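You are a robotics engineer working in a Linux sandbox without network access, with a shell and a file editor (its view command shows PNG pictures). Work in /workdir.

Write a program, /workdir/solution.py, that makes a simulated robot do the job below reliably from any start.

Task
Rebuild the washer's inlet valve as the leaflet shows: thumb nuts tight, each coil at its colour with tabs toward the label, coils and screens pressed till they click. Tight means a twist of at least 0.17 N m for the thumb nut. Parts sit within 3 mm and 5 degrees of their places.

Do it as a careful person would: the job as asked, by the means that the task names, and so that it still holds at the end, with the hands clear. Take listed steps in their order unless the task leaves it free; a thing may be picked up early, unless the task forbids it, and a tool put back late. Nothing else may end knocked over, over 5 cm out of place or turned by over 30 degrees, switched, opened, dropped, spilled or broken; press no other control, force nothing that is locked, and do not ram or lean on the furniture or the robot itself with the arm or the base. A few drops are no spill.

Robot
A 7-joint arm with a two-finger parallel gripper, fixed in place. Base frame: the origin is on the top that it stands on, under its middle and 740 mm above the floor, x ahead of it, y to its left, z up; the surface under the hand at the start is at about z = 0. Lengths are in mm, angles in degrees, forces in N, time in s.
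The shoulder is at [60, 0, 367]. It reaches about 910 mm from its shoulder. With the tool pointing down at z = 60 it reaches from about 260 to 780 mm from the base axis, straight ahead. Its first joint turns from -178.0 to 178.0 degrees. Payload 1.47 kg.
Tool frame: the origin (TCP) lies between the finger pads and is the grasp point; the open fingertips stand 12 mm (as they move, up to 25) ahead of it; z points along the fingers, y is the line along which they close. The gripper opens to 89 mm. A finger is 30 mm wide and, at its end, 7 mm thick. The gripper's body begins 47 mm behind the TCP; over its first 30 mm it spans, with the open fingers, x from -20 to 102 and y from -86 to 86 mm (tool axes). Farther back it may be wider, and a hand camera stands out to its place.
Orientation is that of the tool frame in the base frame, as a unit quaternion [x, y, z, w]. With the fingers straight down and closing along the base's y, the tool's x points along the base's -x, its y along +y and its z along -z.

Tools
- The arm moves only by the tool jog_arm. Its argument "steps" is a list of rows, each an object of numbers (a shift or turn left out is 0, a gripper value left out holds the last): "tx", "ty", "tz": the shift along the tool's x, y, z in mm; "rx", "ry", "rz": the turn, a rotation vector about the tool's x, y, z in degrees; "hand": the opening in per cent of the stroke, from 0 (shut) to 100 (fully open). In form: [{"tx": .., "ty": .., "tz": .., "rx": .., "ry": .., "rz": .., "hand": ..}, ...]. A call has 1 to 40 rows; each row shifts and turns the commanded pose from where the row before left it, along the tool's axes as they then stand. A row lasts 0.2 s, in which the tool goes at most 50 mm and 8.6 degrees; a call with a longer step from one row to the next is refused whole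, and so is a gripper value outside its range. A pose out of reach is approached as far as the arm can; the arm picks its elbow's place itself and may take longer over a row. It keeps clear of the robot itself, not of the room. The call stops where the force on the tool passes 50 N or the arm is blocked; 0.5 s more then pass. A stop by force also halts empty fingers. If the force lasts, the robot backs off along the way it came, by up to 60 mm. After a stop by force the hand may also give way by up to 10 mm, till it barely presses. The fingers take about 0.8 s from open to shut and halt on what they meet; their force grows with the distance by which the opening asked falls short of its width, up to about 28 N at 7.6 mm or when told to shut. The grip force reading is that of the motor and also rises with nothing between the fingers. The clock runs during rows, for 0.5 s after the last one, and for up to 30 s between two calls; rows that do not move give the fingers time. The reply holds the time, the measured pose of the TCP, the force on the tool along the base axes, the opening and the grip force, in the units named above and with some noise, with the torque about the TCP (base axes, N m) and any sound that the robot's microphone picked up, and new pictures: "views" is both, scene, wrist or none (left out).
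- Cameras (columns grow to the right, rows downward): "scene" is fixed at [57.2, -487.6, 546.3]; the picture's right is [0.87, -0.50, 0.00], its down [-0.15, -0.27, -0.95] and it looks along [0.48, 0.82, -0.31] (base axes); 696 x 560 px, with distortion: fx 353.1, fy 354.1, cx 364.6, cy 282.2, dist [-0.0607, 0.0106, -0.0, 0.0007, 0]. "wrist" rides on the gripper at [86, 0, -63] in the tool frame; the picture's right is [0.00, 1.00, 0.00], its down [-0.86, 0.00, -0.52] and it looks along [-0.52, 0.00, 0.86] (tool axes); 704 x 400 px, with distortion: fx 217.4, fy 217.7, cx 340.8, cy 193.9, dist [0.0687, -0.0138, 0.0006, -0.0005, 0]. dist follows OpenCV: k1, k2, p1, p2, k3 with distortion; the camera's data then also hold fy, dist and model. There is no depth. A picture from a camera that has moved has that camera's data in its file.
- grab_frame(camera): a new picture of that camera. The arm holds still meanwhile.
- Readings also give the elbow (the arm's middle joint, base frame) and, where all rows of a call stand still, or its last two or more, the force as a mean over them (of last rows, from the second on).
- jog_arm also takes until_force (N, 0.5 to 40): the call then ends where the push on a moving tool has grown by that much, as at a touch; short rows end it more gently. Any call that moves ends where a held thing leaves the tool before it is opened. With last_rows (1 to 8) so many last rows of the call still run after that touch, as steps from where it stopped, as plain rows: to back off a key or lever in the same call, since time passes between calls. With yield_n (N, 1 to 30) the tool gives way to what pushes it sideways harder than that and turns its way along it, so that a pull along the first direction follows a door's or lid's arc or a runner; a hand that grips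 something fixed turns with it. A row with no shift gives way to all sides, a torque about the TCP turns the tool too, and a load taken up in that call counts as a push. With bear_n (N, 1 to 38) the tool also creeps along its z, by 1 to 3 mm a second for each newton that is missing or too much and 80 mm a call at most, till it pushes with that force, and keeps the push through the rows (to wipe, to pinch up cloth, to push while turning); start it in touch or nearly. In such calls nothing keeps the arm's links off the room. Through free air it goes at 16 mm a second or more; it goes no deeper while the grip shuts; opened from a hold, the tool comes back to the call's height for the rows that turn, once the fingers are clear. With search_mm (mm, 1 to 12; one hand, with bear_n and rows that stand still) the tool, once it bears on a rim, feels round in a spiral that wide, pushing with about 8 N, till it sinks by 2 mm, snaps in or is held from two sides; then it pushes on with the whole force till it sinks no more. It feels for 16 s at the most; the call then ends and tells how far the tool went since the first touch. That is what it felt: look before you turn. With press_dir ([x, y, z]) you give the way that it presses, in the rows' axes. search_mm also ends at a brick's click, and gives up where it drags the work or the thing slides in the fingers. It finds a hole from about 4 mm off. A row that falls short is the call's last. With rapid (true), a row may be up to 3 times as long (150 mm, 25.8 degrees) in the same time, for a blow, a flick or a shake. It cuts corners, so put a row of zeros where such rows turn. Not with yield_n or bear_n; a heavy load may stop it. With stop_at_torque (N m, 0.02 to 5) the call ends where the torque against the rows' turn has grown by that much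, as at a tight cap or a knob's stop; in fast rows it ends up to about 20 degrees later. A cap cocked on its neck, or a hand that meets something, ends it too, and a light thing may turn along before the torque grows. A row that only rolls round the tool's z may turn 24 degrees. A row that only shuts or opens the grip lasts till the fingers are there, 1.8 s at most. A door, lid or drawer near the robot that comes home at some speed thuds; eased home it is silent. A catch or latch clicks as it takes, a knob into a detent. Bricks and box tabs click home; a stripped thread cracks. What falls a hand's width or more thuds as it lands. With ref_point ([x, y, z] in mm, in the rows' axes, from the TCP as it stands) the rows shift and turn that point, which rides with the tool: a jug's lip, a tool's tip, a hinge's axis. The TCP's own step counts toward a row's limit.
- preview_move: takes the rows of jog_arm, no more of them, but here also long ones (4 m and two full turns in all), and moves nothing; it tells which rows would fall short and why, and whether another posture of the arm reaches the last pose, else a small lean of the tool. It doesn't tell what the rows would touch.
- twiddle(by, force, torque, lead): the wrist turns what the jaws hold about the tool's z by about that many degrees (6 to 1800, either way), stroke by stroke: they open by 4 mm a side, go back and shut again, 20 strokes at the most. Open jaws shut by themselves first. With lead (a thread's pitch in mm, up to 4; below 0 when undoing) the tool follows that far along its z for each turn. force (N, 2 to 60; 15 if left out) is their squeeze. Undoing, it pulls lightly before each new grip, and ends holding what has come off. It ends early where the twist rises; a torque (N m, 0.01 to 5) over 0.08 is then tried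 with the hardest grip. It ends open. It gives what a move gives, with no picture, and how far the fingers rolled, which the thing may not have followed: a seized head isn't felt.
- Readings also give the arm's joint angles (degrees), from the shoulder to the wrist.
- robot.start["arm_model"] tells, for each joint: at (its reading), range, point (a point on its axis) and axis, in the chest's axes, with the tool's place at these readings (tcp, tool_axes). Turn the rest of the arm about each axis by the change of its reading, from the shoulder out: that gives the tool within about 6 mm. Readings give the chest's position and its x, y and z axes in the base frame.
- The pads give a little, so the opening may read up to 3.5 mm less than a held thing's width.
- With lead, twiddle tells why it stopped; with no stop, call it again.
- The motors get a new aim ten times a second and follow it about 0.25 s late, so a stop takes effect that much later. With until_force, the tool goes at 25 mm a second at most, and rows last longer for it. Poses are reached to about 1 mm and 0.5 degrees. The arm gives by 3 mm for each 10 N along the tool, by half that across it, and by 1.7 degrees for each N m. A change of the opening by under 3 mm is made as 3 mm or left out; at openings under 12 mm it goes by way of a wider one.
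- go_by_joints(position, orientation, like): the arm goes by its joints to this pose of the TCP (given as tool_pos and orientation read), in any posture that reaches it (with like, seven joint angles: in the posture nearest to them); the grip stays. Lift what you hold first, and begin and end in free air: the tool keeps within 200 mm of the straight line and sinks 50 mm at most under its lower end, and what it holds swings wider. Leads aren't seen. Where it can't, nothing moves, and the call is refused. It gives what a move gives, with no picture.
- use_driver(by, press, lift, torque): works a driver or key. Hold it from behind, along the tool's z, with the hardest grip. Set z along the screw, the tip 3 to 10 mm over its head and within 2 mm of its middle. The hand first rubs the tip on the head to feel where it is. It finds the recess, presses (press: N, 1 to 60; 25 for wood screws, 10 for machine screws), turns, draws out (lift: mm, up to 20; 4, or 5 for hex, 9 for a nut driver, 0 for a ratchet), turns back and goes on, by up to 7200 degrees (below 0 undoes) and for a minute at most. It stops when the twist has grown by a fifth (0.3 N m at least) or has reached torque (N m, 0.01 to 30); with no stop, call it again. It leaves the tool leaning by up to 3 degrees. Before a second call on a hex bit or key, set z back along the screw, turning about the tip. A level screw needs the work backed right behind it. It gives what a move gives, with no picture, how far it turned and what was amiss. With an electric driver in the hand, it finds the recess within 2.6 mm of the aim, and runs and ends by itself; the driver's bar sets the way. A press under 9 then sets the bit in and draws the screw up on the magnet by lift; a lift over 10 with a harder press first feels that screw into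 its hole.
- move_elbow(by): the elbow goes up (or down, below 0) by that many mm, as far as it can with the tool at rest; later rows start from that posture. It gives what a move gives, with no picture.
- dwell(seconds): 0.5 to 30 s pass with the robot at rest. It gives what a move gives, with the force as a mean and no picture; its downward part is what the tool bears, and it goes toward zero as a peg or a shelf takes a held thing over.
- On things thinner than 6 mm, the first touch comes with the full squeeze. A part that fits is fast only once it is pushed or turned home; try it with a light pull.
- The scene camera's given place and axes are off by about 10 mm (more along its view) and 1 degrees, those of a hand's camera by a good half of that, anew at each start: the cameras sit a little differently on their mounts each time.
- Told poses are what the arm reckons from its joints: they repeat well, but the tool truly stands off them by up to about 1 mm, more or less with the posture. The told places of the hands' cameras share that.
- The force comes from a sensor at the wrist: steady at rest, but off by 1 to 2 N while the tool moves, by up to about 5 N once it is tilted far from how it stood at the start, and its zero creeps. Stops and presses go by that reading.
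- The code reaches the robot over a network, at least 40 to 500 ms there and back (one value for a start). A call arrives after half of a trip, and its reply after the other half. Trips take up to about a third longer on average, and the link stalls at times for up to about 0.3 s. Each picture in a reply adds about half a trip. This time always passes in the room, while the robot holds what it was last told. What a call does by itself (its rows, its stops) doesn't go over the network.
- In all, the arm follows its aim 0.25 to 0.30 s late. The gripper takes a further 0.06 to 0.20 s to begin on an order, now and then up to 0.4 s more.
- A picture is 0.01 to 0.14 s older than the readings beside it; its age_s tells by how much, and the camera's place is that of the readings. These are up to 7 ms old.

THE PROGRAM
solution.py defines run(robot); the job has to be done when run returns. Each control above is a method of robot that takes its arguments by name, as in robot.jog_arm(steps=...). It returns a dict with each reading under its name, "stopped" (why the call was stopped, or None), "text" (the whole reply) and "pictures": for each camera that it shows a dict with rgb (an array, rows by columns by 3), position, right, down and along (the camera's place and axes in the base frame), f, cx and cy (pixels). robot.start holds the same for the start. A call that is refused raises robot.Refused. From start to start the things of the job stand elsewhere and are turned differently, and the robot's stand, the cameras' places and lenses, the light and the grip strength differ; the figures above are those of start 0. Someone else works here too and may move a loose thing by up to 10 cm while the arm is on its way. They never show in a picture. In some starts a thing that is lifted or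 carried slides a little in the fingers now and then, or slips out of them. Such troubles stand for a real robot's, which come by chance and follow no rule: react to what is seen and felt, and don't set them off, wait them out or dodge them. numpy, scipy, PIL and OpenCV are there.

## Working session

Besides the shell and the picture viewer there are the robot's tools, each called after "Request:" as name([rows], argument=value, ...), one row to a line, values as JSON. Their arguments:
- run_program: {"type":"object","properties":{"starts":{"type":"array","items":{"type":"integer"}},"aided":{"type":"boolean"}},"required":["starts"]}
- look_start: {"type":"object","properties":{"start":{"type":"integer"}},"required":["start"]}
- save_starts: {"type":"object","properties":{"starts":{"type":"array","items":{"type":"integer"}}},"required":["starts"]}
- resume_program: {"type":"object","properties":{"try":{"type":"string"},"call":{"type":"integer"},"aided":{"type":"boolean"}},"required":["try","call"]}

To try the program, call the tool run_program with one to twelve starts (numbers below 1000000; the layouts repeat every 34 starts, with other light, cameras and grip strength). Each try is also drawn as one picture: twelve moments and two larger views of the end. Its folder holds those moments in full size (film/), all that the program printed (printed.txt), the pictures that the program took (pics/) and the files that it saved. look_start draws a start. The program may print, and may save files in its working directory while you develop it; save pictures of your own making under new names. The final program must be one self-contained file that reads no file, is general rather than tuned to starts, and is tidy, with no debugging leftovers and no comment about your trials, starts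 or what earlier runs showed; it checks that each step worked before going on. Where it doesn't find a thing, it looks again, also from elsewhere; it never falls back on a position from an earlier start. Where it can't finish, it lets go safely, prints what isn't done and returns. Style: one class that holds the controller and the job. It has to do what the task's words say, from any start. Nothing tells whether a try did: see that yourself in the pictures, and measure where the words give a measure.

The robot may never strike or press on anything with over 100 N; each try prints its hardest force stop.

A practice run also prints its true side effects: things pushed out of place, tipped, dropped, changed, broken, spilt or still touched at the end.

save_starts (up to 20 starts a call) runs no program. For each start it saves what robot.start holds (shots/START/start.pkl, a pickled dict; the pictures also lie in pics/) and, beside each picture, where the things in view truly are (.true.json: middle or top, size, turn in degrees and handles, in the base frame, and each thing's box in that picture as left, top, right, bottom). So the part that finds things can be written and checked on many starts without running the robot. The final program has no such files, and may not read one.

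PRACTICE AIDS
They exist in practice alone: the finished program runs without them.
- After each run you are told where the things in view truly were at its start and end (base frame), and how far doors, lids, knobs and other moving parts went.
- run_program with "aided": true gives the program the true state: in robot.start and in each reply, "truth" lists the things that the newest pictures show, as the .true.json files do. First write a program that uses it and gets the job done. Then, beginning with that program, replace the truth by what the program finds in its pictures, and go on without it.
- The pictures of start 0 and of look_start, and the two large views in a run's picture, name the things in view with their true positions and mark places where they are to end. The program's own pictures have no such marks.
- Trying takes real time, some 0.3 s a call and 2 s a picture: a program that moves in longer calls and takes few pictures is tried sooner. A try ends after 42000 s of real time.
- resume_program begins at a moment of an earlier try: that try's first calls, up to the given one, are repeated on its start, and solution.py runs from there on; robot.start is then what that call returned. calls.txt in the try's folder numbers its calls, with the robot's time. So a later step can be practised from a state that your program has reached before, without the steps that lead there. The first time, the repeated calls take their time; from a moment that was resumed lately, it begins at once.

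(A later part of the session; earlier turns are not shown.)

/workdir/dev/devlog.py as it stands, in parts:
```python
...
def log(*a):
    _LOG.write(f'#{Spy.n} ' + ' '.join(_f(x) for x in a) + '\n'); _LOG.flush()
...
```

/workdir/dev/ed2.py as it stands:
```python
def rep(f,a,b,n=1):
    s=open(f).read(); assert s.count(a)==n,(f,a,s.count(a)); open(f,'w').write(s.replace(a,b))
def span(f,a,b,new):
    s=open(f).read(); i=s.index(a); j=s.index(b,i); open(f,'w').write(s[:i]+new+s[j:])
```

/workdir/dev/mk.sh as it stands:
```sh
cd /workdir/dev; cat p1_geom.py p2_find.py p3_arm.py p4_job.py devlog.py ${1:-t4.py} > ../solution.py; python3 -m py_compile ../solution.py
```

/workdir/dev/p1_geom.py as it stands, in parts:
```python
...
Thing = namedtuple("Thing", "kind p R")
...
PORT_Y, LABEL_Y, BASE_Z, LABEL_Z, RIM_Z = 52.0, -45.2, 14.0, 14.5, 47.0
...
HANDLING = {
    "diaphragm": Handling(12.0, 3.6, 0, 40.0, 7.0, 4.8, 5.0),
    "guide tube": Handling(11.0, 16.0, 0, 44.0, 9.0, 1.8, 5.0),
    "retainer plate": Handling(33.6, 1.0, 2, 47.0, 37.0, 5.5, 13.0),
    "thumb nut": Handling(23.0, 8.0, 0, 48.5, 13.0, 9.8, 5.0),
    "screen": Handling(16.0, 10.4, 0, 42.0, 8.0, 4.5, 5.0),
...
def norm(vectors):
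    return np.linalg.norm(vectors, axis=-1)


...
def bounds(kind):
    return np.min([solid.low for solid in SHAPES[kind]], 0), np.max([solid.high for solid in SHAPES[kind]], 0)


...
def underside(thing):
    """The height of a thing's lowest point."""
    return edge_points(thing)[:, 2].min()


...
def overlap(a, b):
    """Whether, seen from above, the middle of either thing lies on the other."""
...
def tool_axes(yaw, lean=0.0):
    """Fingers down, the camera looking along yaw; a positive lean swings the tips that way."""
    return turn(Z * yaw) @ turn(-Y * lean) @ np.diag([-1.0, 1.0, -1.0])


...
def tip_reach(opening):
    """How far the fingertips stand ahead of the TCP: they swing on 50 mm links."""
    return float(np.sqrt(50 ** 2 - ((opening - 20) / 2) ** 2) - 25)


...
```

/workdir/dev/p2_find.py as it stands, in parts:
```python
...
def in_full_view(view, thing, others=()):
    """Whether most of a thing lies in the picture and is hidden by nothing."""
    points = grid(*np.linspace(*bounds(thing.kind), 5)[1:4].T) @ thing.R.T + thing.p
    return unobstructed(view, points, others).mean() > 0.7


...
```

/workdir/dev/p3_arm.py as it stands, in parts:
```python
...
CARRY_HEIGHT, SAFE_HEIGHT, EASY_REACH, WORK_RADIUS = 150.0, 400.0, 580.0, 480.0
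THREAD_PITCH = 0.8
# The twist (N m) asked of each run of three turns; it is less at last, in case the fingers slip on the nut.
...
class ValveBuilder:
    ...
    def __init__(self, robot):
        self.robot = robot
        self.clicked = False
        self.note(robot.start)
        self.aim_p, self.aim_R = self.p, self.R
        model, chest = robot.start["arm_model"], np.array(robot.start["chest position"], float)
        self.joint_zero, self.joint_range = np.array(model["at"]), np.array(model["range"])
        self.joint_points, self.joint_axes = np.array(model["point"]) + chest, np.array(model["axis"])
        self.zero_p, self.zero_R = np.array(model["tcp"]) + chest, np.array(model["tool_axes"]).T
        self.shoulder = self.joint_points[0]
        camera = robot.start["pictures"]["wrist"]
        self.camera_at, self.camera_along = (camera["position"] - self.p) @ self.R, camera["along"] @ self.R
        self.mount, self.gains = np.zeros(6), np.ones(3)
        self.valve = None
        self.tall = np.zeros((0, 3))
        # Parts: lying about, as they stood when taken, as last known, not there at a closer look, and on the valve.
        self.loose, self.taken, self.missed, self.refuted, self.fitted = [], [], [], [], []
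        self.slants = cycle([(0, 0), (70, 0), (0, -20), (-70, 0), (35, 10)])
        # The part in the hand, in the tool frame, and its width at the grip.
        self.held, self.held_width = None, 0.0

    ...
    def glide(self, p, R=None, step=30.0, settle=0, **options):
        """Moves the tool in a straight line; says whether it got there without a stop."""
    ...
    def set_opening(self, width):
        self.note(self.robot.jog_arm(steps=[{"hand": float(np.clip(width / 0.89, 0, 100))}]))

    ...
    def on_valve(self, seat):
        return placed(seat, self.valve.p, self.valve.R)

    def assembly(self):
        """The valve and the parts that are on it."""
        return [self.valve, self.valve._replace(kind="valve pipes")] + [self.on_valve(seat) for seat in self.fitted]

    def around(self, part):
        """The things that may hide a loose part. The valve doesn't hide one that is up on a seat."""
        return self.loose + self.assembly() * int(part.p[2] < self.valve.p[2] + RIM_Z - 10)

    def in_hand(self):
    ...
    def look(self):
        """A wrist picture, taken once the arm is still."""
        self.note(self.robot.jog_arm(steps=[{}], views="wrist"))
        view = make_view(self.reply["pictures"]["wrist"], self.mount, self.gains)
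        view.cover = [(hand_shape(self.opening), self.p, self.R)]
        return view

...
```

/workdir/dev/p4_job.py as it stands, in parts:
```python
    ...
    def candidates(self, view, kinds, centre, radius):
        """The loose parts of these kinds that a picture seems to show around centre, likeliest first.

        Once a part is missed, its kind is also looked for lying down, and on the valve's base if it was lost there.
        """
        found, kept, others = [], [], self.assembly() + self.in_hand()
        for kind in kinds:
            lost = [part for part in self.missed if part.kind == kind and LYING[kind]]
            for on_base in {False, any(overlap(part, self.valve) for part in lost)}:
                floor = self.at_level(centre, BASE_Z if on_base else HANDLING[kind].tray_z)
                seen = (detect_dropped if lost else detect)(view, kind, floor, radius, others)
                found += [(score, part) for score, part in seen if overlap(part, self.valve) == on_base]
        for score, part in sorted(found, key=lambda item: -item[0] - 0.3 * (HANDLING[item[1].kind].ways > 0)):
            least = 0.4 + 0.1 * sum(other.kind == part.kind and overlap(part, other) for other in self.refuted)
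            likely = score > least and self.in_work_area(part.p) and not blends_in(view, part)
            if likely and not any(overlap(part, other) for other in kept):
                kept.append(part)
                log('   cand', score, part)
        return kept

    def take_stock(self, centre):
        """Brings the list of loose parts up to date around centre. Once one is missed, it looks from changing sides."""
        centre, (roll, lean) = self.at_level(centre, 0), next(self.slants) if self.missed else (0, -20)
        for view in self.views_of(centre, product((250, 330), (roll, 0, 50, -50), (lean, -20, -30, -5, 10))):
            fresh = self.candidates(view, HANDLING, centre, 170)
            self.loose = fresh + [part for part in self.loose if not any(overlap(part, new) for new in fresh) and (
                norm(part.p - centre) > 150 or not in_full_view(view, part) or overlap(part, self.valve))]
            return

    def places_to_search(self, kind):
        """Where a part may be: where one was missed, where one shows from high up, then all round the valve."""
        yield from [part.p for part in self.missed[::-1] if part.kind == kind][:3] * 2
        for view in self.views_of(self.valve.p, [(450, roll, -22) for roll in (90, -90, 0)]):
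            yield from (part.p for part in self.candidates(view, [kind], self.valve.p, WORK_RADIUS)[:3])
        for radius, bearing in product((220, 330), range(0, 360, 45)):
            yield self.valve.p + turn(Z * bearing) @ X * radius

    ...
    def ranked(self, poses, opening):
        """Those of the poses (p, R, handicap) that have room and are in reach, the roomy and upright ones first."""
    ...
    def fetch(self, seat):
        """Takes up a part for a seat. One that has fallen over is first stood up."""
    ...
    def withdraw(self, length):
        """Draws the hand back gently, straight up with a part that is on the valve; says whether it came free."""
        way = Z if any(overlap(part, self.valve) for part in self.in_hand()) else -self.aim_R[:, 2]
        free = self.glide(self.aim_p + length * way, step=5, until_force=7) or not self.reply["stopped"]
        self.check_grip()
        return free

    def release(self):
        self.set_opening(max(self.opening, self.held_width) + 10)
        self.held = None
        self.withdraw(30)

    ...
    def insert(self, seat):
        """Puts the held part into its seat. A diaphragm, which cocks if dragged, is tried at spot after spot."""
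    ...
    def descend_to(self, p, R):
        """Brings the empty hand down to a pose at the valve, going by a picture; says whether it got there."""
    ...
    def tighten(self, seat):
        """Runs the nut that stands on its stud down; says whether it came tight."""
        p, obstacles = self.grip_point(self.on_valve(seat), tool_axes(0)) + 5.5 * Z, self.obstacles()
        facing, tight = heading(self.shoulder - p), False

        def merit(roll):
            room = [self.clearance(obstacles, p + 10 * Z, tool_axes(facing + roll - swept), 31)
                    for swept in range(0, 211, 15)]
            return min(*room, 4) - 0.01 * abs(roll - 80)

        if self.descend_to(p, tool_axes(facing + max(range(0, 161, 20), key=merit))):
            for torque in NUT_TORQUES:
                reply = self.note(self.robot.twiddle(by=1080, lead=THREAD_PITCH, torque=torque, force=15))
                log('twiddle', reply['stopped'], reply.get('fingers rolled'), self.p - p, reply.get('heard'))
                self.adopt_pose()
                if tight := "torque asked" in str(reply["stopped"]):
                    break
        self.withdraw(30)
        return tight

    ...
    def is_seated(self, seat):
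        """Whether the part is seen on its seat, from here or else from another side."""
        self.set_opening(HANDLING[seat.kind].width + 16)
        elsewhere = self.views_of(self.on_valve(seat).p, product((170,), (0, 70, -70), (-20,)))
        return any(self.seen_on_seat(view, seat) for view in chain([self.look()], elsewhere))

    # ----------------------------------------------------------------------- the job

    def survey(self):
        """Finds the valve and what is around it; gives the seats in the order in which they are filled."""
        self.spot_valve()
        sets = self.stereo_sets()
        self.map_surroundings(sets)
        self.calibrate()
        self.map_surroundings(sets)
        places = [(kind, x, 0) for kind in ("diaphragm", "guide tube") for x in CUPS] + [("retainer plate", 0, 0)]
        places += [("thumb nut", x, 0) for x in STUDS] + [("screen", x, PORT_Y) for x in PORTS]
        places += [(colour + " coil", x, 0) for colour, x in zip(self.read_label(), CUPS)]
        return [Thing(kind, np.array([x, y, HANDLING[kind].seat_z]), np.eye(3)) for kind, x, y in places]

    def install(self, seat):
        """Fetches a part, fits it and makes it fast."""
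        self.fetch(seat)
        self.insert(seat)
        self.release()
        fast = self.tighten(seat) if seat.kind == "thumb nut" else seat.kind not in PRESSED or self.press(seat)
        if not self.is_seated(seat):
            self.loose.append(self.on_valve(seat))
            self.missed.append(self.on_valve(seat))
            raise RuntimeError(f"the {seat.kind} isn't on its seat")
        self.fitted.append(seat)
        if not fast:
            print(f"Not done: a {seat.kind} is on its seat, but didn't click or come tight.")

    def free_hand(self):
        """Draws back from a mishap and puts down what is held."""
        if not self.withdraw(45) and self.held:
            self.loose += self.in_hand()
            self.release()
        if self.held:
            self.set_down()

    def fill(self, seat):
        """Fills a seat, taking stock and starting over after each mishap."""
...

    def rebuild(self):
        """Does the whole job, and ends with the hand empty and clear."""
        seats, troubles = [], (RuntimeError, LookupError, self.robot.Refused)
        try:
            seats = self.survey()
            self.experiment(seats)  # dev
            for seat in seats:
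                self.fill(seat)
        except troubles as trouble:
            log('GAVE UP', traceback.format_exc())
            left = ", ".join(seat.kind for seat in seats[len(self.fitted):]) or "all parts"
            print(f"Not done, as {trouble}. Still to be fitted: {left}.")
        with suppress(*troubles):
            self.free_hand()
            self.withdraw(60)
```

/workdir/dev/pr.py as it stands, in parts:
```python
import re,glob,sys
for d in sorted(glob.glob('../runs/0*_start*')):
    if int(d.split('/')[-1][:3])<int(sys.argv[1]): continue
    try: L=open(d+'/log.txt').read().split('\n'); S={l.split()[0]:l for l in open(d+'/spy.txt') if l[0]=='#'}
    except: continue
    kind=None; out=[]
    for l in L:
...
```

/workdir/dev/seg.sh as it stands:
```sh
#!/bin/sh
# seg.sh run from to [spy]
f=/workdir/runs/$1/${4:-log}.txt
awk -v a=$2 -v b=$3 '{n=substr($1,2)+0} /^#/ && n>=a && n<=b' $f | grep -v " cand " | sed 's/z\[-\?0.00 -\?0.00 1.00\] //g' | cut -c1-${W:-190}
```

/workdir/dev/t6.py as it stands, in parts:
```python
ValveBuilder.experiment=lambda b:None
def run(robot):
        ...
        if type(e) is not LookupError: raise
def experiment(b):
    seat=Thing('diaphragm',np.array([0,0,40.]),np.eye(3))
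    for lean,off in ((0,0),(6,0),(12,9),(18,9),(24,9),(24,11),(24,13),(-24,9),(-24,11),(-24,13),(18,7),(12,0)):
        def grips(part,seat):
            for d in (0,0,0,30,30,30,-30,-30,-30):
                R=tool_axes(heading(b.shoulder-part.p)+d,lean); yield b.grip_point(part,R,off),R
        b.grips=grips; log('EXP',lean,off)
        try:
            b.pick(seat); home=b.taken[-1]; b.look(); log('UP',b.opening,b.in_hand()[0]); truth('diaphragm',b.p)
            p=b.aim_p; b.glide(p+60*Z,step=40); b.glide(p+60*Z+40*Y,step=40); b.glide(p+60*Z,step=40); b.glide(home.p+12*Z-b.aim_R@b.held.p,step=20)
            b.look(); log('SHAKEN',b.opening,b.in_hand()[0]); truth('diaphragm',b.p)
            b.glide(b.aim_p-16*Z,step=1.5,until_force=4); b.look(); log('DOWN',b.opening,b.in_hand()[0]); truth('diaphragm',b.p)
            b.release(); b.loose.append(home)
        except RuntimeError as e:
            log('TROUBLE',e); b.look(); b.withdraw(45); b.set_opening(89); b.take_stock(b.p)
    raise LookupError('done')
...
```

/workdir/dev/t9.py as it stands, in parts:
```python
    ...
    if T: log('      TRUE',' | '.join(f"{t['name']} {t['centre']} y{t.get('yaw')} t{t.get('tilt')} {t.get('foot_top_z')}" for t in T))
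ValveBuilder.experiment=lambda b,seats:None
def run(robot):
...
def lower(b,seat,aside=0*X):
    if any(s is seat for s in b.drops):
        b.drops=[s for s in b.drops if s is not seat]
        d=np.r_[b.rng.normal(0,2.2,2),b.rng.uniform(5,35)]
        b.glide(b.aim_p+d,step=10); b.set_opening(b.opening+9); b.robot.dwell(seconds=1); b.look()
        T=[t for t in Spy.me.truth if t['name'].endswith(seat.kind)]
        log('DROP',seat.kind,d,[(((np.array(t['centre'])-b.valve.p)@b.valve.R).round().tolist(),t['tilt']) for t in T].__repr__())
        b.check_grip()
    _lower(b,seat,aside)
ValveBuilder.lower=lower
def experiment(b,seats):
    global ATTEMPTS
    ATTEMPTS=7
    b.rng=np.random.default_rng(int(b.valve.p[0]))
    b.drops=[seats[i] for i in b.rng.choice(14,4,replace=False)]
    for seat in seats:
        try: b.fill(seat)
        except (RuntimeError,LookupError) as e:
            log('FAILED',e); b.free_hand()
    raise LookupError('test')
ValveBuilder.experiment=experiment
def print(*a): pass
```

Request:
run_program(starts=[170,171,172,173,174,175,177,178], aided=true)

```text
start 170: the program ran to its end; ended at 1368 s after 639 calls; force stops 0; side effects: none; picture: runs/024_start170/film.png
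truly, at the start (base frame, mm): inlet valve body middle [487.0, 269.0, 27.0], turned -173.0 degrees; diaphragm middle [193.0, 231.0, 8.0], turned -2.0 degrees; guide tube middle [195.0, 286.0, 22.0], turned -2.0 degrees; diaphragm middle [248.0, 229.0, 8.0], turned -2.0 degrees; guide tube middle [250.0, 284.0, 22.0], turned -2.0 degrees; diaphragm middle [303.0, 227.0, 8.0], turned -2.0 degrees; guide tube middle [304.0, 282.0, 22.0], turned -2.0 degrees; retainer plate middle [736.0, 323.0, 14.0], turned -2.0 degrees; thumb nut middle [699.0, 269.0, 10.0], turned -2.0 degrees; thumb nut middle [769.0, 267.0, 10.0], turned -2.0 degrees; red coil middle [797.0, 211.0, 20.0], turned -2.0 degrees; yellow coil middle [668.0, 215.0, 20.0], turned -2.0 degrees; blue coil middle [733.0, 213.0, 20.0], turned -2.0 degrees; inlet screen middle [221.0, 340.0, 13.0], turned -2.0 degrees; inlet screen middle [281.0, 338.0, 13.0], turned -2.0 degrees; inlet valve leaflet middle [284.0, 536.0, 129.0], turned -10.0 degrees
truly, at the end (base frame, mm): inlet valve body middle [487.0, 269.0, 27.0], turned -173.0 degrees; guide tube middle [487.0, 275.0, 61.0], turned -34.0 degrees; guide tube middle [527.0, 279.0, 61.0], turned -18.0 degrees; guide tube middle [448.0, 269.0, 61.0], turned -24.0 degrees; retainer plate middle [488.0, 274.0, 48.0], turned 7.0 degrees; thumb nut middle [566.0, 284.0, 54.0], turned -18.0 degrees; thumb nut middle [407.0, 264.0, 54.0], turned -17.0 degrees; red coil middle [527.0, 279.0, 71.0], turned -173.0 degrees; yellow coil middle [487.0, 275.0, 71.0], turned -173.0 degrees; blue coil middle [448.0, 269.0, 71.0], turned -173.0 degrees; inlet screen middle [461.0, 218.0, 50.0], turned -25.0 degrees; inlet screen middle [525.0, 226.0, 50.0], turned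 -29.0 degrees; diaphragm tray middle [249.0, 284.0, 1.0], turned -2.0 degrees; inlet valve leaflet middle [284.0, 536.0, 129.0], turned -10.0 degrees; coil tray middle [734.0, 268.0, 3.0], turned -2.0 degrees; small red t-shirt middle [630.0, 511.0, 27.0], its own corners (two of the hem, then the upper outer ends) [[620.0, 543.0, 5.0], [613.0, 518.0, -2.0], [543.0, 455.0, -2.0], [731.0, 535.0, -2.0]], the middle of its top edge [646.0, 467.0, -2.0], 22% lying open

start 171: the program ran to its end; ended at 2099 s after 1134 calls; force stops 0; side effects: none; picture: runs/024_start171/film.png
truly, at the start (base frame, mm): inlet valve body middle [354.0, -427.0, 30.0], turned -6.0 degrees; diaphragm middle [342.0, -700.0, 11.0], turned 91.0 degrees; guide tube middle [287.0, -701.0, 25.0], turned 91.0 degrees; diaphragm middle [342.0, -645.0, 11.0], turned 91.0 degrees; guide tube middle [287.0, -646.0, 25.0], turned 91.0 degrees; diaphragm middle [341.0, -590.0, 11.0], turned 91.0 degrees; guide tube middle [286.0, -591.0, 25.0], turned 91.0 degrees; retainer plate middle [221.0, -159.0, 17.0], turned 92.0 degrees; thumb nut middle [278.0, -192.0, 13.0], turned 92.0 degrees; thumb nut middle [275.0, -122.0, 13.0], turned 92.0 degrees; red coil middle [329.0, -90.0, 23.0], turned 92.0 degrees; yellow coil middle [334.0, -220.0, 23.0], turned 92.0 degrees; blue coil middle [331.0, -155.0, 23.0], turned 92.0 degrees; inlet screen middle [232.0, -676.0, 16.0], turned 91.0 degrees; inlet screen middle [232.0, -616.0, 16.0], turned 91.0 degrees; coil tray middle [276.0, -157.0, 6.0], turned 92.0 degrees
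truly, at the end (base frame, mm): inlet valve body middle [354.0, -427.0, 30.0], turned -6.0 degrees; guide tube middle [394.0, -437.0, 64.0], turned -148.0 degrees; guide tube middle [354.0, -433.0, 64.0], turned 114.0 degrees; guide tube middle [314.0, -429.0, 64.0], turned 114.0 degrees; retainer plate middle [354.0, -432.0, 51.0], turned 174.0 degrees; thumb nut middle [274.0, -424.0, 57.0], turned 48.0 degrees; thumb nut middle [433.0, -440.0, 57.0], turned 66.0 degrees; red coil middle [314.0, -429.0, 74.0], turned -6.0 degrees; yellow coil middle [354.0, -433.0, 74.0], turned -6.0 degrees; blue coil middle [394.0, -437.0, 74.0], turned -7.0 degrees; inlet screen middle [390.0, -384.0, 53.0], turned 113.0 degrees; inlet screen middle [327.0, -377.0, 53.0], turned 125.0 degrees; diaphragm tray middle [290.0, -654.0, 4.0], turned 89.0 degrees; coil tray middle [276.0, -157.0, 6.0], turned 92.0 degrees; small red t-shirt middle [44.0, -275.0, 30.0], its own corners (two of the hem, then the upper outer ends) [[13.0, -286.0, 8.0], [38.0, -293.0, 1.0], [104.0, -360.0, 1.0], [16.0, -175.0, 1.0]], the middle of its top edge [88.0, -257.0, 1.0], 22% lying open

start 172: the program ran to its end; ended at 2873 s after 1327 calls; force stops 0; side effects: none; picture: runs/024_start172/film.png
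truly, at the start (base frame, mm): inlet valve body middle [522.0, 91.0, 29.0], turned -16.0 degrees; diaphragm middle [226.0, 100.0, 10.0], turned -8.0 degrees; guide tube middle [234.0, 155.0, 24.0], turned -8.0 degrees; diaphragm middle [281.0, 92.0, 10.0], turned -8.0 degrees; guide tube middle [289.0, 147.0, 24.0], turned -8.0 degrees; diaphragm middle [335.0, 84.0, 10.0], turned -8.0 degrees; guide tube middle [343.0, 138.0, 24.0], turned -8.0 degrees; retainer plate middle [780.0, 145.0, 16.0], turned -8.0 degrees; thumb nut middle [738.0, 95.0, 12.0], turned -8.0 degrees; thumb nut middle [808.0, 86.0, 12.0], turned -8.0 degrees; red coil middle [830.0, 27.0, 22.0], turned -8.0 degrees; yellow coil middle [701.0, 45.0, 22.0], turned -8.0 degrees; blue coil middle [766.0, 36.0, 22.0], turned -8.0 degrees; inlet screen middle [267.0, 205.0, 15.0], turned -8.0 degrees; inlet screen middle [326.0, 197.0, 15.0], turned -8.0 degrees; inlet valve leaflet middle [348.0, 366.0, 132.0], turned -13.0 degrees
truly, at the end (base frame, mm): inlet valve body middle [522.0, 91.0, 29.0], turned -16.0 degrees; guide tube middle [560.0, 76.0, 63.0], turned -52.0 degrees; guide tube middle [521.0, 87.0, 63.0], turned -26.0 degrees; guide tube middle [483.0, 98.0, 63.0], turned -23.0 degrees; retainer plate middle [520.0, 87.0, 50.0], turned -16.0 degrees; thumb nut middle [444.0, 109.0, 60.0], turned 56.0 degrees; thumb nut middle [597.0, 64.0, 56.0], turned -10.0 degrees; red coil middle [483.0, 98.0, 73.0], turned -16.0 degrees; yellow coil middle [521.0, 87.0, 73.0], turned -17.0 degrees; blue coil middle [560.0, 76.0, 73.0], turned -16.0 degrees; inlet screen middle [566.0, 127.0, 53.0], turned -27.0 degrees; inlet screen middle [505.0, 145.0, 53.0], turned 1.0 degrees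; coil tray middle [773.0, 91.0, 5.0], turned -8.0 degrees; small red t-shirt middle [693.0, 328.0, 29.0], its own corners (two of the hem, then the upper outer ends) [[687.0, 361.0, 7.0], [676.0, 337.0, 0.0], [600.0, 283.0, 0.0], [796.0, 341.0, 1.0]], the middle of its top edge [704.0, 283.0, 1.0], 22% lying open; diaphragm tray middle [289.0, 147.0, 3.0], turned -8.0 degrees; inlet valve leaflet middle [348.0, 366.0, 132.0], turned -13.0 degrees

start 173: the program ran to its end; ended at 3282 s after 1179 calls; force stops 0; side effects: none; picture: runs/024_start173/film.png
truly, at the start (base frame, mm): inlet valve body middle [247.0, -436.0, 24.0], turned -137.0 degrees; diaphragm middle [519.0, -587.0, 5.0], turned 147.0 degrees; guide tube middle [489.0, -634.0, 18.0], turned 147.0 degrees; diaphragm middle [473.0, -558.0, 5.0], turned 147.0 degrees; guide tube middle [443.0, -604.0, 18.0], turned 147.0 degrees; diaphragm middle [427.0, -528.0, 5.0], turned 147.0 degrees; guide tube middle [397.0, -574.0, 18.0], turned 147.0 degrees; retainer plate middle [6.0, -400.0, 10.0], turned 147.0 degrees; thumb nut middle [65.0, -373.0, 7.0], turned 147.0 degrees; thumb nut middle [6.0, -335.0, 7.0], turned 147.0 degrees; red coil middle [11.0, -273.0, 16.0], turned 147.0 degrees; yellow coil middle [120.0, -343.0, 16.0], turned 147.0 degrees; blue coil middle [65.0, -308.0, 16.0], turned 147.0 degrees; inlet screen middle [438.0, -666.0, 10.0], turned 147.0 degrees; inlet screen middle [388.0, -633.0, 10.0], turned 147.0 degrees; coil tray middle [36.0, -354.0, 0.0], turned 147.0 degrees
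truly, at the end (base frame, mm): inlet valve body middle [246.0, -435.0, 24.0], turned -137.0 degrees; diaphragm middle [214.0, -460.0, 40.0], turned 130.0 degrees; guide tube middle [191.0, -402.0, 16.0], turned -18.0 degrees; guide tube middle [242.0, -432.0, 57.0], turned 145.0 degrees; guide tube middle [272.0, -405.0, 57.0], turned 131.0 degrees; retainer plate middle [243.0, -433.0, 44.0], turned 43.0 degrees; thumb nut middle [301.0, -377.0, 51.0], turned 108.0 degrees; thumb nut middle [184.0, -486.0, 51.0], turned 161.0 degrees; red coil middle [272.0, -405.0, 67.0], turned -139.0 degrees; yellow coil middle [283.0, -483.0, 13.0], turned -137.0 degrees; blue coil middle [214.0, -460.0, 60.0], turned -137.0 degrees; inlet screen middle [254.0, -492.0, 47.0], turned 152.0 degrees; inlet screen middle [302.0, -448.0, 48.0], turned 168.0 degrees; coil tray middle [36.0, -354.0, 0.0], turned 147.0 degrees; small red t-shirt middle [-1.0, -601.0, 24.0], its own corners (two of the hem, then the upper outer ends) [[-8.0, -634.0, 2.0], [11.0, -616.0, -5.0], [103.0, -599.0, -6.0], [-99.0, -569.0, -5.0]], the middle of its top edge [9.0, -555.0, -5.0], 22% lying open; diaphragm tray middle [443.0, -604.0, -2.0], turned 147.0 degrees

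start 174: the program ran to its end; ended at 1609 s after 708 calls; force stops 0; side effects: none; picture: runs/024_start174/film.png
truly, at the start (base frame, mm): inlet valve body middle [461.0, 239.0, 22.0], turned 64.0 degrees; diaphragm middle [177.0, 198.0, 3.0], turned 5.0 degrees; guide tube middle [172.0, 253.0, 16.0], turned 5.0 degrees; diaphragm middle [232.0, 203.0, 3.0], turned 5.0 degrees; guide tube middle [227.0, 258.0, 16.0], turned 5.0 degrees; diaphragm middle [286.0, 208.0, 3.0], turned 5.0 degrees; guide tube middle [282.0, 263.0, 16.0], turned 5.0 degrees; retainer plate middle [705.0, 355.0, 8.0], turned 0.0 degrees; thumb nut middle [670.0, 300.0, 5.0], turned 0.0 degrees; thumb nut middle [740.0, 301.0, 5.0], turned 0.0 degrees; red coil middle [771.0, 246.0, 14.0], turned 0.0 degrees; yellow coil middle [641.0, 245.0, 14.0], turned 0.0 degrees; blue coil middle [706.0, 245.0, 14.0], turned 0.0 degrees; inlet screen middle [192.0, 310.0, 8.0], turned 5.0 degrees; inlet screen middle [252.0, 315.0, 8.0], turned 5.0 degrees; diaphragm tray middle [227.0, 258.0, -4.0], turned 5.0 degrees
truly, at the end (base frame, mm): inlet valve body middle [461.0, 239.0, 22.0], turned 64.0 degrees; guide tube middle [483.0, 273.0, 55.0], turned -18.0 degrees; guide tube middle [466.0, 237.0, 55.0], turned -20.0 degrees; guide tube middle [449.0, 201.0, 55.0], turned -20.0 degrees; retainer plate middle [466.0, 237.0, 42.0], turned 64.0 degrees; thumb nut middle [431.0, 165.0, 49.0], turned -20.0 degrees; thumb nut middle [500.0, 309.0, 49.0], turned 16.0 degrees; red coil middle [449.0, 201.0, 66.0], turned 64.0 degrees; yellow coil middle [466.0, 237.0, 66.0], turned 65.0 degrees; blue coil middle [483.0, 273.0, 66.0], turned 65.0 degrees; inlet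 screen middle [432.0, 288.0, 45.0], turned 22.0 degrees; inlet screen middle [405.0, 230.0, 45.0], turned 9.0 degrees; coil tray middle [705.0, 300.0, -2.0], turned 0.0 degrees; diaphragm tray middle [227.0, 258.0, -4.0], turned 5.0 degrees; small red t-shirt middle [578.0, 529.0, 22.0], its own corners (two of the hem, then the upper outer ends) [[564.0, 560.0, 0.0], [559.0, 533.0, -7.0], [497.0, 463.0, -8.0], [675.0, 565.0, -7.0]], the middle of its top edge [599.0, 487.0, -7.0], 22% lying open; inlet valve leaflet middle [170.0, 490.0, 124.0], turned -2.0 degrees

start 175: the program ran to its end; ended at 2262 s after 1013 calls; force stops 0; side effects: none; picture: runs/024_start175/film.png
truly, at the start (base frame, mm): inlet valve body middle [437.0, 294.0, 27.0], turned -94.0 degrees; diaphragm middle [166.0, 203.0, 8.0], turned 8.0 degrees; guide tube middle [158.0, 258.0, 22.0], turned 8.0 degrees; diaphragm middle [220.0, 210.0, 8.0], turned 8.0 degrees; guide tube middle [213.0, 265.0, 22.0], turned 8.0 degrees; diaphragm middle [275.0, 218.0, 8.0], turned 8.0 degrees; guide tube middle [268.0, 272.0, 22.0], turned 8.0 degrees; retainer plate middle [686.0, 384.0, 14.0], turned 8.0 degrees; thumb nut middle [659.0, 324.0, 10.0], turned 8.0 degrees; thumb nut middle [728.0, 334.0, 10.0], turned 8.0 degrees; red coil middle [765.0, 283.0, 20.0], turned 8.0 degrees; yellow coil middle [637.0, 266.0, 20.0], turned 8.0 degrees; blue coil middle [701.0, 274.0, 20.0], turned 8.0 degrees; inlet screen middle [176.0, 315.0, 13.0], turned 8.0 degrees; inlet screen middle [235.0, 323.0, 13.0], turned 8.0 degrees; diaphragm tray middle [213.0, 265.0, 1.0], turned 8.0 degrees
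truly, at the end (base frame, mm): inlet valve body middle [436.0, 294.0, 27.0], turned -93.0 degrees; guide tube middle [429.0, 254.0, 61.0], turned -55.0 degrees; guide tube middle [432.0, 294.0, 61.0], turned 5.0 degrees; guide tube middle [434.0, 334.0, 61.0], turned 5.0 degrees; retainer plate middle [431.0, 293.0, 48.0], turned 87.0 degrees; thumb nut middle [435.0, 374.0, 54.0], turned 31.0 degrees; thumb nut middle [427.0, 214.0, 54.0], turned 176.0 degrees; red coil middle [434.0, 334.0, 71.0], turned -93.0 degrees; yellow coil middle [432.0, 294.0, 71.0], turned -93.0 degrees; blue coil middle [429.0, 254.0, 71.0], turned -93.0 degrees; inlet screen middle [481.0, 259.0, 50.0], turned -22.0 degrees; inlet screen middle [485.0, 323.0, 50.0], turned -24.0 degrees; diaphragm tray middle [213.0, 265.0, 1.0], turned 8.0 degrees; coil tray middle [694.0, 329.0, 3.0], turned 8.0 degrees; small red t-shirt middle [552.0, 551.0, 27.0], its own corners (two of the hem, then the upper outer ends) [[536.0, 581.0, 5.0], [533.0, 555.0, -2.0], [474.0, 482.0, -2.0], [647.0, 592.0, -2.0]], the middle of its top edge [574.0, 510.0, -2.0], 22% lying open

start 177: the program ran to its end; ended at 1975 s after 882 calls; force stops 0; side effects: none; picture: runs/024_start177/film.png
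truly, at the start (base frame, mm): inlet valve body middle [520.0, -145.0, 27.0], turned 15.0 degrees; diaphragm middle [769.0, -317.0, 8.0], turned 135.0 degrees; guide tube middle [730.0, -356.0, 22.0], turned 135.0 degrees; diaphragm middle [730.0, -278.0, 8.0], turned 135.0 degrees; guide tube middle [691.0, -317.0, 22.0], turned 135.0 degrees; diaphragm middle [691.0, -239.0, 8.0], turned 135.0 degrees; guide tube middle [653.0, -278.0, 22.0], turned 135.0 degrees; retainer plate middle [297.0, -14.0, 14.0], turned 132.0 degrees; thumb nut middle [361.0, -3.0, 10.0], turned 132.0 degrees; thumb nut middle [315.0, 49.0, 10.0], turned 132.0 degrees; red coil middle [336.0, 108.0, 20.0], turned 132.0 degrees; yellow coil middle [422.0, 11.0, 20.0], turned 132.0 degrees; blue coil middle [379.0, 59.0, 20.0], turned 132.0 degrees; inlet screen middle [674.0, -377.0, 13.0], turned 135.0 degrees; inlet screen middle [631.0, -335.0, 13.0], turned 135.0 degrees; small red t-shirt middle [258.0, -223.0, 27.0], its own corners (two of the hem, then the upper outer ends) [[244.0, -253.0, 5.0], [267.0, -240.0, -2.0], [360.0, -242.0, -2.0], [168.0, -172.0, -2.0]], the middle of its top edge [277.0, -180.0, -2.0], 22% lying open
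truly, at the end (base frame, mm): inlet valve body middle [520.0, -146.0, 27.0], turned 15.0 degrees; guide tube middle [561.0, -141.0, 61.0], turned 149.0 degrees; guide tube middle [522.0, -151.0, 61.0], turned 148.0 degrees; guide tube middle [483.0, -161.0, 61.0], turned 167.0 degrees; retainer plate middle [521.0, -151.0, 48.0], turned -166.0 degrees; thumb nut middle [444.0, -171.0, 54.0], turned 93.0 degrees; thumb nut middle [599.0, -130.0, 54.0], turned 102.0 degrees; red coil middle [483.0, -161.0, 71.0], turned 16.0 degrees; yellow coil middle [522.0, -151.0, 71.0], turned 14.0 degrees; blue coil middle [561.0, -141.0, 71.0], turned 15.0 degrees; inlet screen middle [539.0, -92.0, 50.0], turned 156.0 degrees; inlet screen middle [477.0, -108.0, 50.0], turned 151.0 degrees; diaphragm tray middle [696.0, -319.0, 1.0], turned 134.0 degrees; coil tray middle [338.0, 23.0, 3.0], turned 132.0 degrees; small red t-shirt middle [258.0, -223.0, 27.0], its own corners (two of the hem, then the upper outer ends) [[244.0, -253.0, 5.0], [267.0, -240.0, -2.0], [360.0, -242.0, -2.0], [168.0, -172.0, -2.0]], the middle of its top edge [277.0, -180.0, -2.0], 22% lying open; inlet valve leaflet middle [521.0, -505.0, 129.0], turned 132.0 degrees

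start 178: the program ran to its end; ended at 1642 s after 702 calls; force stops 0; side effects: none; picture: runs/024_start178/film.png
truly, at the start (base frame, mm): inlet valve body middle [562.0, 81.0, 23.0], turned 42.0 degrees; diaphragm middle [806.0, -74.0, 4.0], turned 149.0 degrees; guide tube middle [778.0, -122.0, 18.0], turned 149.0 degrees; diaphragm middle [759.0, -46.0, 4.0], turned 149.0 degrees; guide tube middle [731.0, -93.0, 18.0], turned 149.0 degrees; diaphragm middle [712.0, -18.0, 4.0], turned 149.0 degrees; guide tube middle [683.0, -65.0, 18.0], turned 149.0 degrees; retainer plate middle [279.0, 101.0, 10.0], turned 146.0 degrees; thumb nut middle [339.0, 128.0, 6.0], turned 146.0 degrees; thumb nut middle [280.0, 167.0, 6.0], turned 146.0 degrees; red coil middle [286.0, 229.0, 16.0], turned 146.0 degrees; yellow coil middle [394.0, 157.0, 16.0], turned 146.0 degrees; blue coil middle [340.0, 193.0, 16.0], turned 146.0 degrees; inlet screen middle [728.0, -156.0, 9.0], turned 149.0 degrees; inlet screen middle [677.0, -125.0, 9.0], turned 149.0 degrees; inlet valve leaflet middle [631.0, -295.0, 125.0], turned 149.0 degrees
truly, at the end (base frame, mm): inlet valve body middle [562.0, 81.0, 23.0], turned 42.0 degrees; guide tube middle [595.0, 103.0, 57.0], turned -165.0 degrees; guide tube middle [565.0, 77.0, 57.0], turned 162.0 degrees; guide tube middle [536.0, 50.0, 57.0], turned 165.0 degrees; retainer plate middle [564.0, 77.0, 44.0], turned -138.0 degrees; thumb nut middle [506.0, 24.0, 50.0], turned 101.0 degrees; thumb nut middle [624.0, 131.0, 50.0], turned 112.0 degrees; red coil middle [536.0, 50.0, 67.0], turned 42.0 degrees; yellow coil middle [565.0, 77.0, 67.0], turned 41.0 degrees; blue coil middle [595.0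, 103.0, 67.0], turned 43.0 degrees; inlet screen middle [554.0, 137.0, 46.0], turned -164.0 degrees; inlet screen middle [506.0, 94.0, 46.0], turned 178.0 degrees; diaphragm tray middle [731.0, -93.0, -3.0], turned 149.0 degrees; coil tray middle [310.0, 147.0, -1.0], turned 146.0 degrees; small red t-shirt middle [287.0, -106.0, 23.0], its own corners (two of the hem, then the upper outer ends) [[281.0, -140.0, 1.0], [300.0, -121.0, -6.0], [391.0, -101.0, -6.0], [188.0, -78.0, -6.0]], the middle of its top edge [295.0, -60.0, -6.0], 22% lying open; inlet valve leaflet middle [631.0, -295.0, 125.0], turned 149.0 degrees
```

```bash
cd /workdir/dev && cat > ex2.sh <<'EOF'
for r in "$@"; do echo "== $r"; grep "DROP\|TROUBLE\|FAILED\|set down\|Error" ../runs/$r/log.txt | grep -v "LookupError\|raise" | sed "s/DROP \([a-z ]*\) \[[^]]*\]/\nDROP \1/; s/\.0//g; s/ TROUBLE//; s/the [a-z ]* isn't in the fingers/F/; s/the [a-z ]* isn't where it was/W/; s/the hand can't get at.*/G/; s/something is in the way.*/S/; s/set down.* \(t[0-9]*\) .*/set\1/; s/, /,/g" | tr '\n' ' ' | sed 's/DROP/\n/g' | cut -c1-420; echo; done
EOF
sh ex2.sh $(cd ../runs; ls -d 024_*); python3 pr.py 24 screen | cut -c1-200 | sed 's/| //g'
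```

```text
== 024_start170
#178  
 guide tube [([288,-47,25],0),([-41,-0,65],5),([180,-30,25],0)] #180 F #234  
 guide tube [([1,0,64],0),([-40,0,64],0),([180,-30,25],0)] #236 F #417  
 screen [([255,-98,16],0),([-33,52,55],0)] #419 F #597  
 blue coil [([40,-0,75],0)] #599 F 

== 024_start171
#93  
 diaphragm [([11,-213,11],0),([-40,-0,46],0)] #95 F #100 G #140 the diaphragm doesn't go in #146 sett0 #187 the diaphragm doesn't go in #193 sett0 #235 the diaphragm doesn't go in #241 sett0 #282 the diaphragm doesn't go in #288 sett0 #330 the diaphragm doesn't go in #331 FAILED the diaphragm can't be fitted #336 sett0 #366  
 diaphragm [([-0,-0,46],0),([4,-159,11],0),([-39,-0,46],0)] #368 F #373 G #412 the diaphragm doesn't go in #418 sett0 #460 the diaphragm doesn't go in #466 sett0 #507 the diaphragm doesn't go in #513 sett0 #555 the diaphragm doesn't go in #561 sett0 #603 the diaphragm doesn't go in #604 FAILED the diaphragm can't be fitted #609 sett0 #619 W #724  
 guide tube [([119,-81,8],100),([1,-0,64],0),([-40,1,64],0)] #726 F #754 sett10 #764 W #924  
 screen [([-92,-261,16],0),([-32,53,55],0)] #926 F #1014 W 

== 024_start172
#95  
 diaphragm [([-286,-68,11],0),([-231,-61,11],0),([-38,0,49],13)] #97 F #102 G #154 the diaphragm doesn't go in #160 sett0 #203 the diaphragm doesn't go in #209 sett0 #251 the diaphragm doesn't go in #257 sett0 #299 the diaphragm doesn't go in #305 sett0 #346 the diaphragm doesn't go in #347 FAILED the diaphragm can't be fitted #352 sett0 #382  
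 diaphragm [([1,1,50],19),([-176,-53,11],0),([-38,1,46],0)] #384 F #389 G #430 the diaphragm doesn't go in #436 sett0 #478 the diaphragm doesn't go in #484 sett0 #526 the diaphragm doesn't go in #532 sett0 #573 the diaphragm doesn't go in #579 sett0 #621 the diaphragm doesn't go in #622 FAILED the diaphragm can't be fitted #627 sett0 #637 W #695  
 guide tube [([-293,-13,25],0),([-239,-6,25],0),([-39,-0,64],0)] #697 F #835  
 thumb nut [([-79,1,62],0),([277,79,13],0)] #837 F #870 the thumb nut doesn't go in #875 sett0 #904 the thumb nut doesn't go in #910 sett0 #940 the thumb nut doesn't go in #945 sett0 #975 the thumb nut doesn't go in #981 sett0 #1010 the thumb nut doesn't go in #1016 sett0 #1046 the thumb nut doesn't go in #1047 FAILED the thumb nut can't be fitted #1052 sett0 #1062 W 

== 024_start173
#228  
 guide tube [([17,-2,66],31),([-1,0,63],0),([-41,-1,63],0)] #230 F #240 W #280 W #301 W #328 W #345 W #366 G #367 FAILED the guide tube can't be fitted #391 the retainer plate doesn't go in #397 sett0 #436 W #501  
 thumb nut [([-80,-1,57],0),([80,-0,62],0)] #503 F #519 the thumb nut doesn't come free #594  
 screen [([17,303,16],0),([-32,50,54],0)] #596 F #647 the screen can't be brought over its seat #652 sett0 #704 the screen can't be brought over its seat #710 sett0 #762 the screen can't be brought over its seat #768 sett0 #819 the screen can't be brought over its seat #825 sett0 #877 the screen can't be brought over its seat #883 sett0 #939 the screen can't be brought over its seat #940 FAILED the screen can't be fi
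 yellow coil [([5,64,19],180)] #1069 F #1078 W #1092 G #1098 G #1108 G #1113 G #1123 G #1124 FAILED the yellow coil can't be fitted 

== 024_start174
#153  
 diaphragm [([39,0,49],15),([-1,0,46],0),([-40,-1,46],0)] #155 F #160 G #170 W #236 FAILED no diaphragm is to be found #319 W #483  
 screen [([31,52,54],0),([-33,52,53],0)] #485 F #595  
 yellow coil [([-1,-0,75],0)] #597 F #666  
 blue coil [([42,-1,75],0)] #668 F 

== 024_start175
#97  
 diaphragm [([110,-259,11],0),([99,-206,11],0),([-40,0,46],0)] #99 F #104 G #155 the diaphragm doesn't go in #161 sett0 #203 the diaphragm doesn't go in #209 sett0 #251 the diaphragm doesn't go in #257 sett0 #298 the diaphragm doesn't go in #304 sett0 #346 the diaphragm doesn't go in #347 FAILED the diaphragm can't be fitted #352 sett0 #545  
 thumb nut [([-80,0,62],0),([-59,292,13],0)] #547 F #564 the thumb nut doesn't come free #572 G #615 W #627 W #632 G #637 G #686  
 thumb nut [([-80,-1,57],0),([252,76,9],57)] #688 F #699 W #738 sett0 #953  
 blue coil [([41,-0,75],0)] #955 F #973 F 

== 024_start177
#121  
 diaphragm [([199,-224,11],0),([-2,0,46],0),([-40,-1,46],0)] #123 F #128 G #168 the diaphragm doesn't go in #174 sett0 #215 the diaphragm doesn't go in #221 sett0 #263 the diaphragm doesn't go in #269 sett0 #310 the diaphragm doesn't go in #316 sett0 #357 the diaphragm doesn't go in #358 FAILED the diaphragm can't be fitted #363 sett0 #373 W #430  
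 guide tube [([154,-254,25],0),([127,-207,25],0),([-41,-1,64],0)] #432 F #552 W #655  
 screen [([93,-261,16],0),([-32,52,55],0)] #657 F #725  
 screen [([32,52,55],0),([-32,52,53],0)] #727 F 

== 024_start178
#191 W #276  
 retainer plate [([-2,1,51],0)] #278 F #404  
 screen [([-38,-282,16],0),([-33,53,55],0)] #406 F #514  
 red coil [([-49,-100,14],90)] #516 F #526 W #551 sett12 #653  
 blue coil [([39,0,75],0)] #655 F 

024_start170 20:z4.4 w16.0 r7 30:z0.1 w16.0 r14* 20:z2.6 w16.0 r7*
024_start171 20:z3.6 w15.6 r8 30:z1.6 w15.6 r12 40:z0.1 w15.6 r14* 20:z2.2 w16.1 r7*
024_start172 20:z2.3 w15.6 r7* 20:z1.8 w15.6 r9*
024_start173 20:z2.8 w15.6 r8*
024_start174 20:z2.8 w16.0 r7* 20:z2.5 w15.7 r7*
024_start175 20:z2.1 w15.6 r8* 20:z0.8 w15.6 r9*
024_start177 20:z2.8 w15.6 r8* 20:z2.5 w15.6 r8*
024_start178 20:z4.1 w15.6 r7 30:z0.5 w15.6 r12* 20:z4.0 w16.0 r8 30:z0.3 w16.0 r12*
```

```bash
cd /workdir/dev && W=130 ./seg.sh 024_start173 596 648 | grep -v "TRUE\|held\|sighted" | head -24; grep "^#60[0-3] .*cand" ../runs/024_start173/log.txt | cut -c1-90;  grep "^#8[34][0-9] .*\(cand\|grip\)" ../runs/024_start172/log.txt | cut -c1-90
```

```text
#596 TROUBLE the screen isn't in the fingers
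#597 ===== screen -32.00 963.02
#601 grip [439.35 -668.31 38.11] -240.43 [0.15 -0.27 -0.95]
#608 sight 0.67 <screen [438.38 -667.41 -0.76] t0 yaw0.0> False
#615 touched <screen [437.82 -666.88 -1.57] t0 yaw0.0>
#621 valve 0.61 [-1.05 0.73 -0.00] -0.21
#626 valve 0.58 [0.35 -0.09 -0.00] 0.05
#631 valve 0.60 [-0.13 0.17 -0.00] -0.07
#636 valve 0.60 [0.02 -0.03 -0.00] -0.00
#641 valve 0.60 [-0.11 0.14 -0.00] 0.15
#646 valve 0.59 [0.02 -0.12 -0.00] -0.16
#647 TROUBLE the screen can't be brought over its seat
#648 ===== screen -32.00 994.22
#601    cand 0.47 <thumb nut [313.92 -395.15 13.57] t56 yaw-80.3>
#601    cand 0.47 <thumb nut [126.94 -345.67 10.61] t90 yaw142.1>
#601    cand 0.40 <thumb nut [315.82 -454.92 8.24] t0 yaw0.0>
#842    cand 0.64 <screen [325.48 196.50 3.74] t0 yaw-0.0>
#842    cand 0.47 <thumb nut [399.21 147.70 9.15] t56 yaw-10.2>
#842    cand 0.46 <thumb nut [441.74 90.62 18.34] t58 yaw173.6>
#842 grip [801.67 84.60 38.19] -173.48 [0.21 0.02 -0.98]
```

```bash
cd /workdir/dev && cat > e39.py <<'EOF'
from ed2 import *
G,F,A,J='p1_geom.py','p2_find.py','p3_arm.py','p4_job.py'
rep(A,'THREAD_PITCH = 0.8','THREAD_PITCH, NUT_RUN = 0.8, 5.5')
rep(A,'''    def around(self, part):
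        """The things that may hide a loose part. The valve doesn't hide one that is up on a seat."""
        return self.loose + self.assembly() * int(part.p[2] < self.valve.p[2] + RIM_Z - 10)
''','''    def is_perched(self, part):
        """Whether a loose part is up at the height of the seats."""
        return underside(part) > self.valve.p[2] + RIM_Z - 10

    def around(self, part):
        """The things that may hide a loose part."""
        return self.loose + ([] if self.is_perched(part) else self.assembly())
''')
rep(A,'''        # Parts: lying about, as they stood when taken, as last known, not there at a closer look, and on the valve.
        self.loose, self.taken, self.missed, self.refuted, self.fitted = [], [], [], [], []
''','''        # The seats, in the valve's frame: those still to be filled, in their order, and those that are filled.
        self.vacant, self.fitted = [], []
        # Parts: lying about, as they stood when taken, as last known when lost, and not there at a closer look.
        self.loose, self.taken, self.missed, self.refuted = [], [], [], []
''')
rep(J,'''            least = 0.4 + 0.1 * sum(other.kind == part.kind and overlap(part, other) for other in self.refuted)
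            likely = score > least and''','''            doubts = sum(other.kind in (part.kind, "valve") and overlap(part, other)
                         for other in self.refuted + [self.valve])
            likely = score > 0.4 + 0.1 * doubts and''')
span(J,'''            fresh = self.candidates(view, HANDLING''','    def places_to_search','''            fresh = self.candidates(view, dict.fromkeys(seat.kind for seat in self.vacant), centre, 170)
            self.loose = fresh + [part for part in self.loose if self.is_perched(part) or not (
                any(overlap(part, new) for new in fresh) or norm(part.p - centre) < 150 and in_full_view(view, part))]
            return

''')
rep(J,'tool_axes(0)) + 5.5 * Z','tool_axes(0)) + NUT_RUN * Z')
rep(J,'''    # ----------------------------------------------------------------------- the job
''','''    def has_dropped_in(self, seat):
        """Whether a diaphragm or a nut that was lost over a seat is on it after a tap; it can't be picked off again."""
        place = self.on_valve(seat)
        lost_there = any(part.kind == seat.kind and overlap(part, place) for part in self.missed)
        if not lost_there or seat.kind not in ("diaphragm", "thumb nut"):
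            return False
        self.loose = [part for part in self.loose if not self.is_perched(part)]
        seat = seat._replace(p=seat.p + NUT_RUN * (seat.kind == "thumb nut") * Z)
        top = self.on_valve(seat).p + (bounds(seat.kind)[1][2] + tip_reach(0)) * Z
        self.set_opening(0)
        for _, R in islice(self.ranked([(top, tool_axes(yaw), 0) for yaw in range(0, 360, 30)], 0), 1):
            if self.descend_to(top + 12 * Z, R):
                self.glide(self.aim_p - 12 * Z, step=0.7, until_force=3)
            self.withdraw(30)
        return self.is_seated(seat)

    # ----------------------------------------------------------------------- the job
''')
rep(J,'''; gives the seats in the order in which they are filled."""''',''', and lists the seats to be filled."""''')
rep(J,'        return [Thing(kind, np.array([x, y, HANDLING','        self.vacant = [Thing(kind, np.array([x, y, HANDLING')
rep(J,'''        self.fetch(seat)
        self.insert(seat)
        self.release()
''','''        if not self.has_dropped_in(seat):
            self.fetch(seat)
            self.insert(seat)
            self.release()
''')
rep(J,'''        self.fitted.append(seat)
''','')
span(J,'    def rebuild(self):','        with suppress','''    def rebuild(self):
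        """Does the whole job, and ends with the hand empty and clear."""
        troubles = (RuntimeError, LookupError, self.robot.Refused)
        try:
            self.survey()
            self.experiment()  # dev
            while self.vacant:
                self.fill(self.vacant[0])
                self.fitted.append(self.vacant.pop(0))
                self.loose = [part for part in self.loose if any(seat.kind == part.kind for seat in self.vacant)]
        except troubles as trouble:
            log('GAVE UP', traceback.format_exc())
            left = ", ".join(seat.kind for seat in self.vacant) or "all parts"
            print(f"Not done, as {trouble}. Still to be fitted: {left}.")
''')
rep('t4.py','lambda b,seats:None','lambda b:None')
rep('t9.py','lambda b,seats:None','lambda b:None')
rep('t9.py','''def experiment(b,seats):
''','''def experiment(b):
    seats=list(b.vacant)
''')
rep('t9.py','b.rng.choice(14,4,replace=False)]','(b.rng.choice(3),b.rng.choice([7,8]),b.rng.choice([3,4,5,9,10,11,12,13]))]')
rep('t9.py','''        try: b.fill(seat)
''','''        try: b.fill(seat); b.fitted.append(seat)
''')
rep('t9.py','''b.free_hand()
''','''b.free_hand()
        b.vacant.pop(0); b.loose=[part for part in b.loose if any(s.kind == part.kind for s in b.vacant)]
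''')
rep('t9.py','normal(0,2.2,2)','normal(0,4,2)')
rep('t9.py','ATTEMPTS=7','ATTEMPTS=9')
EOF
python3 e39.py && sh mk.sh t9.py
```

```text
(no output)
```

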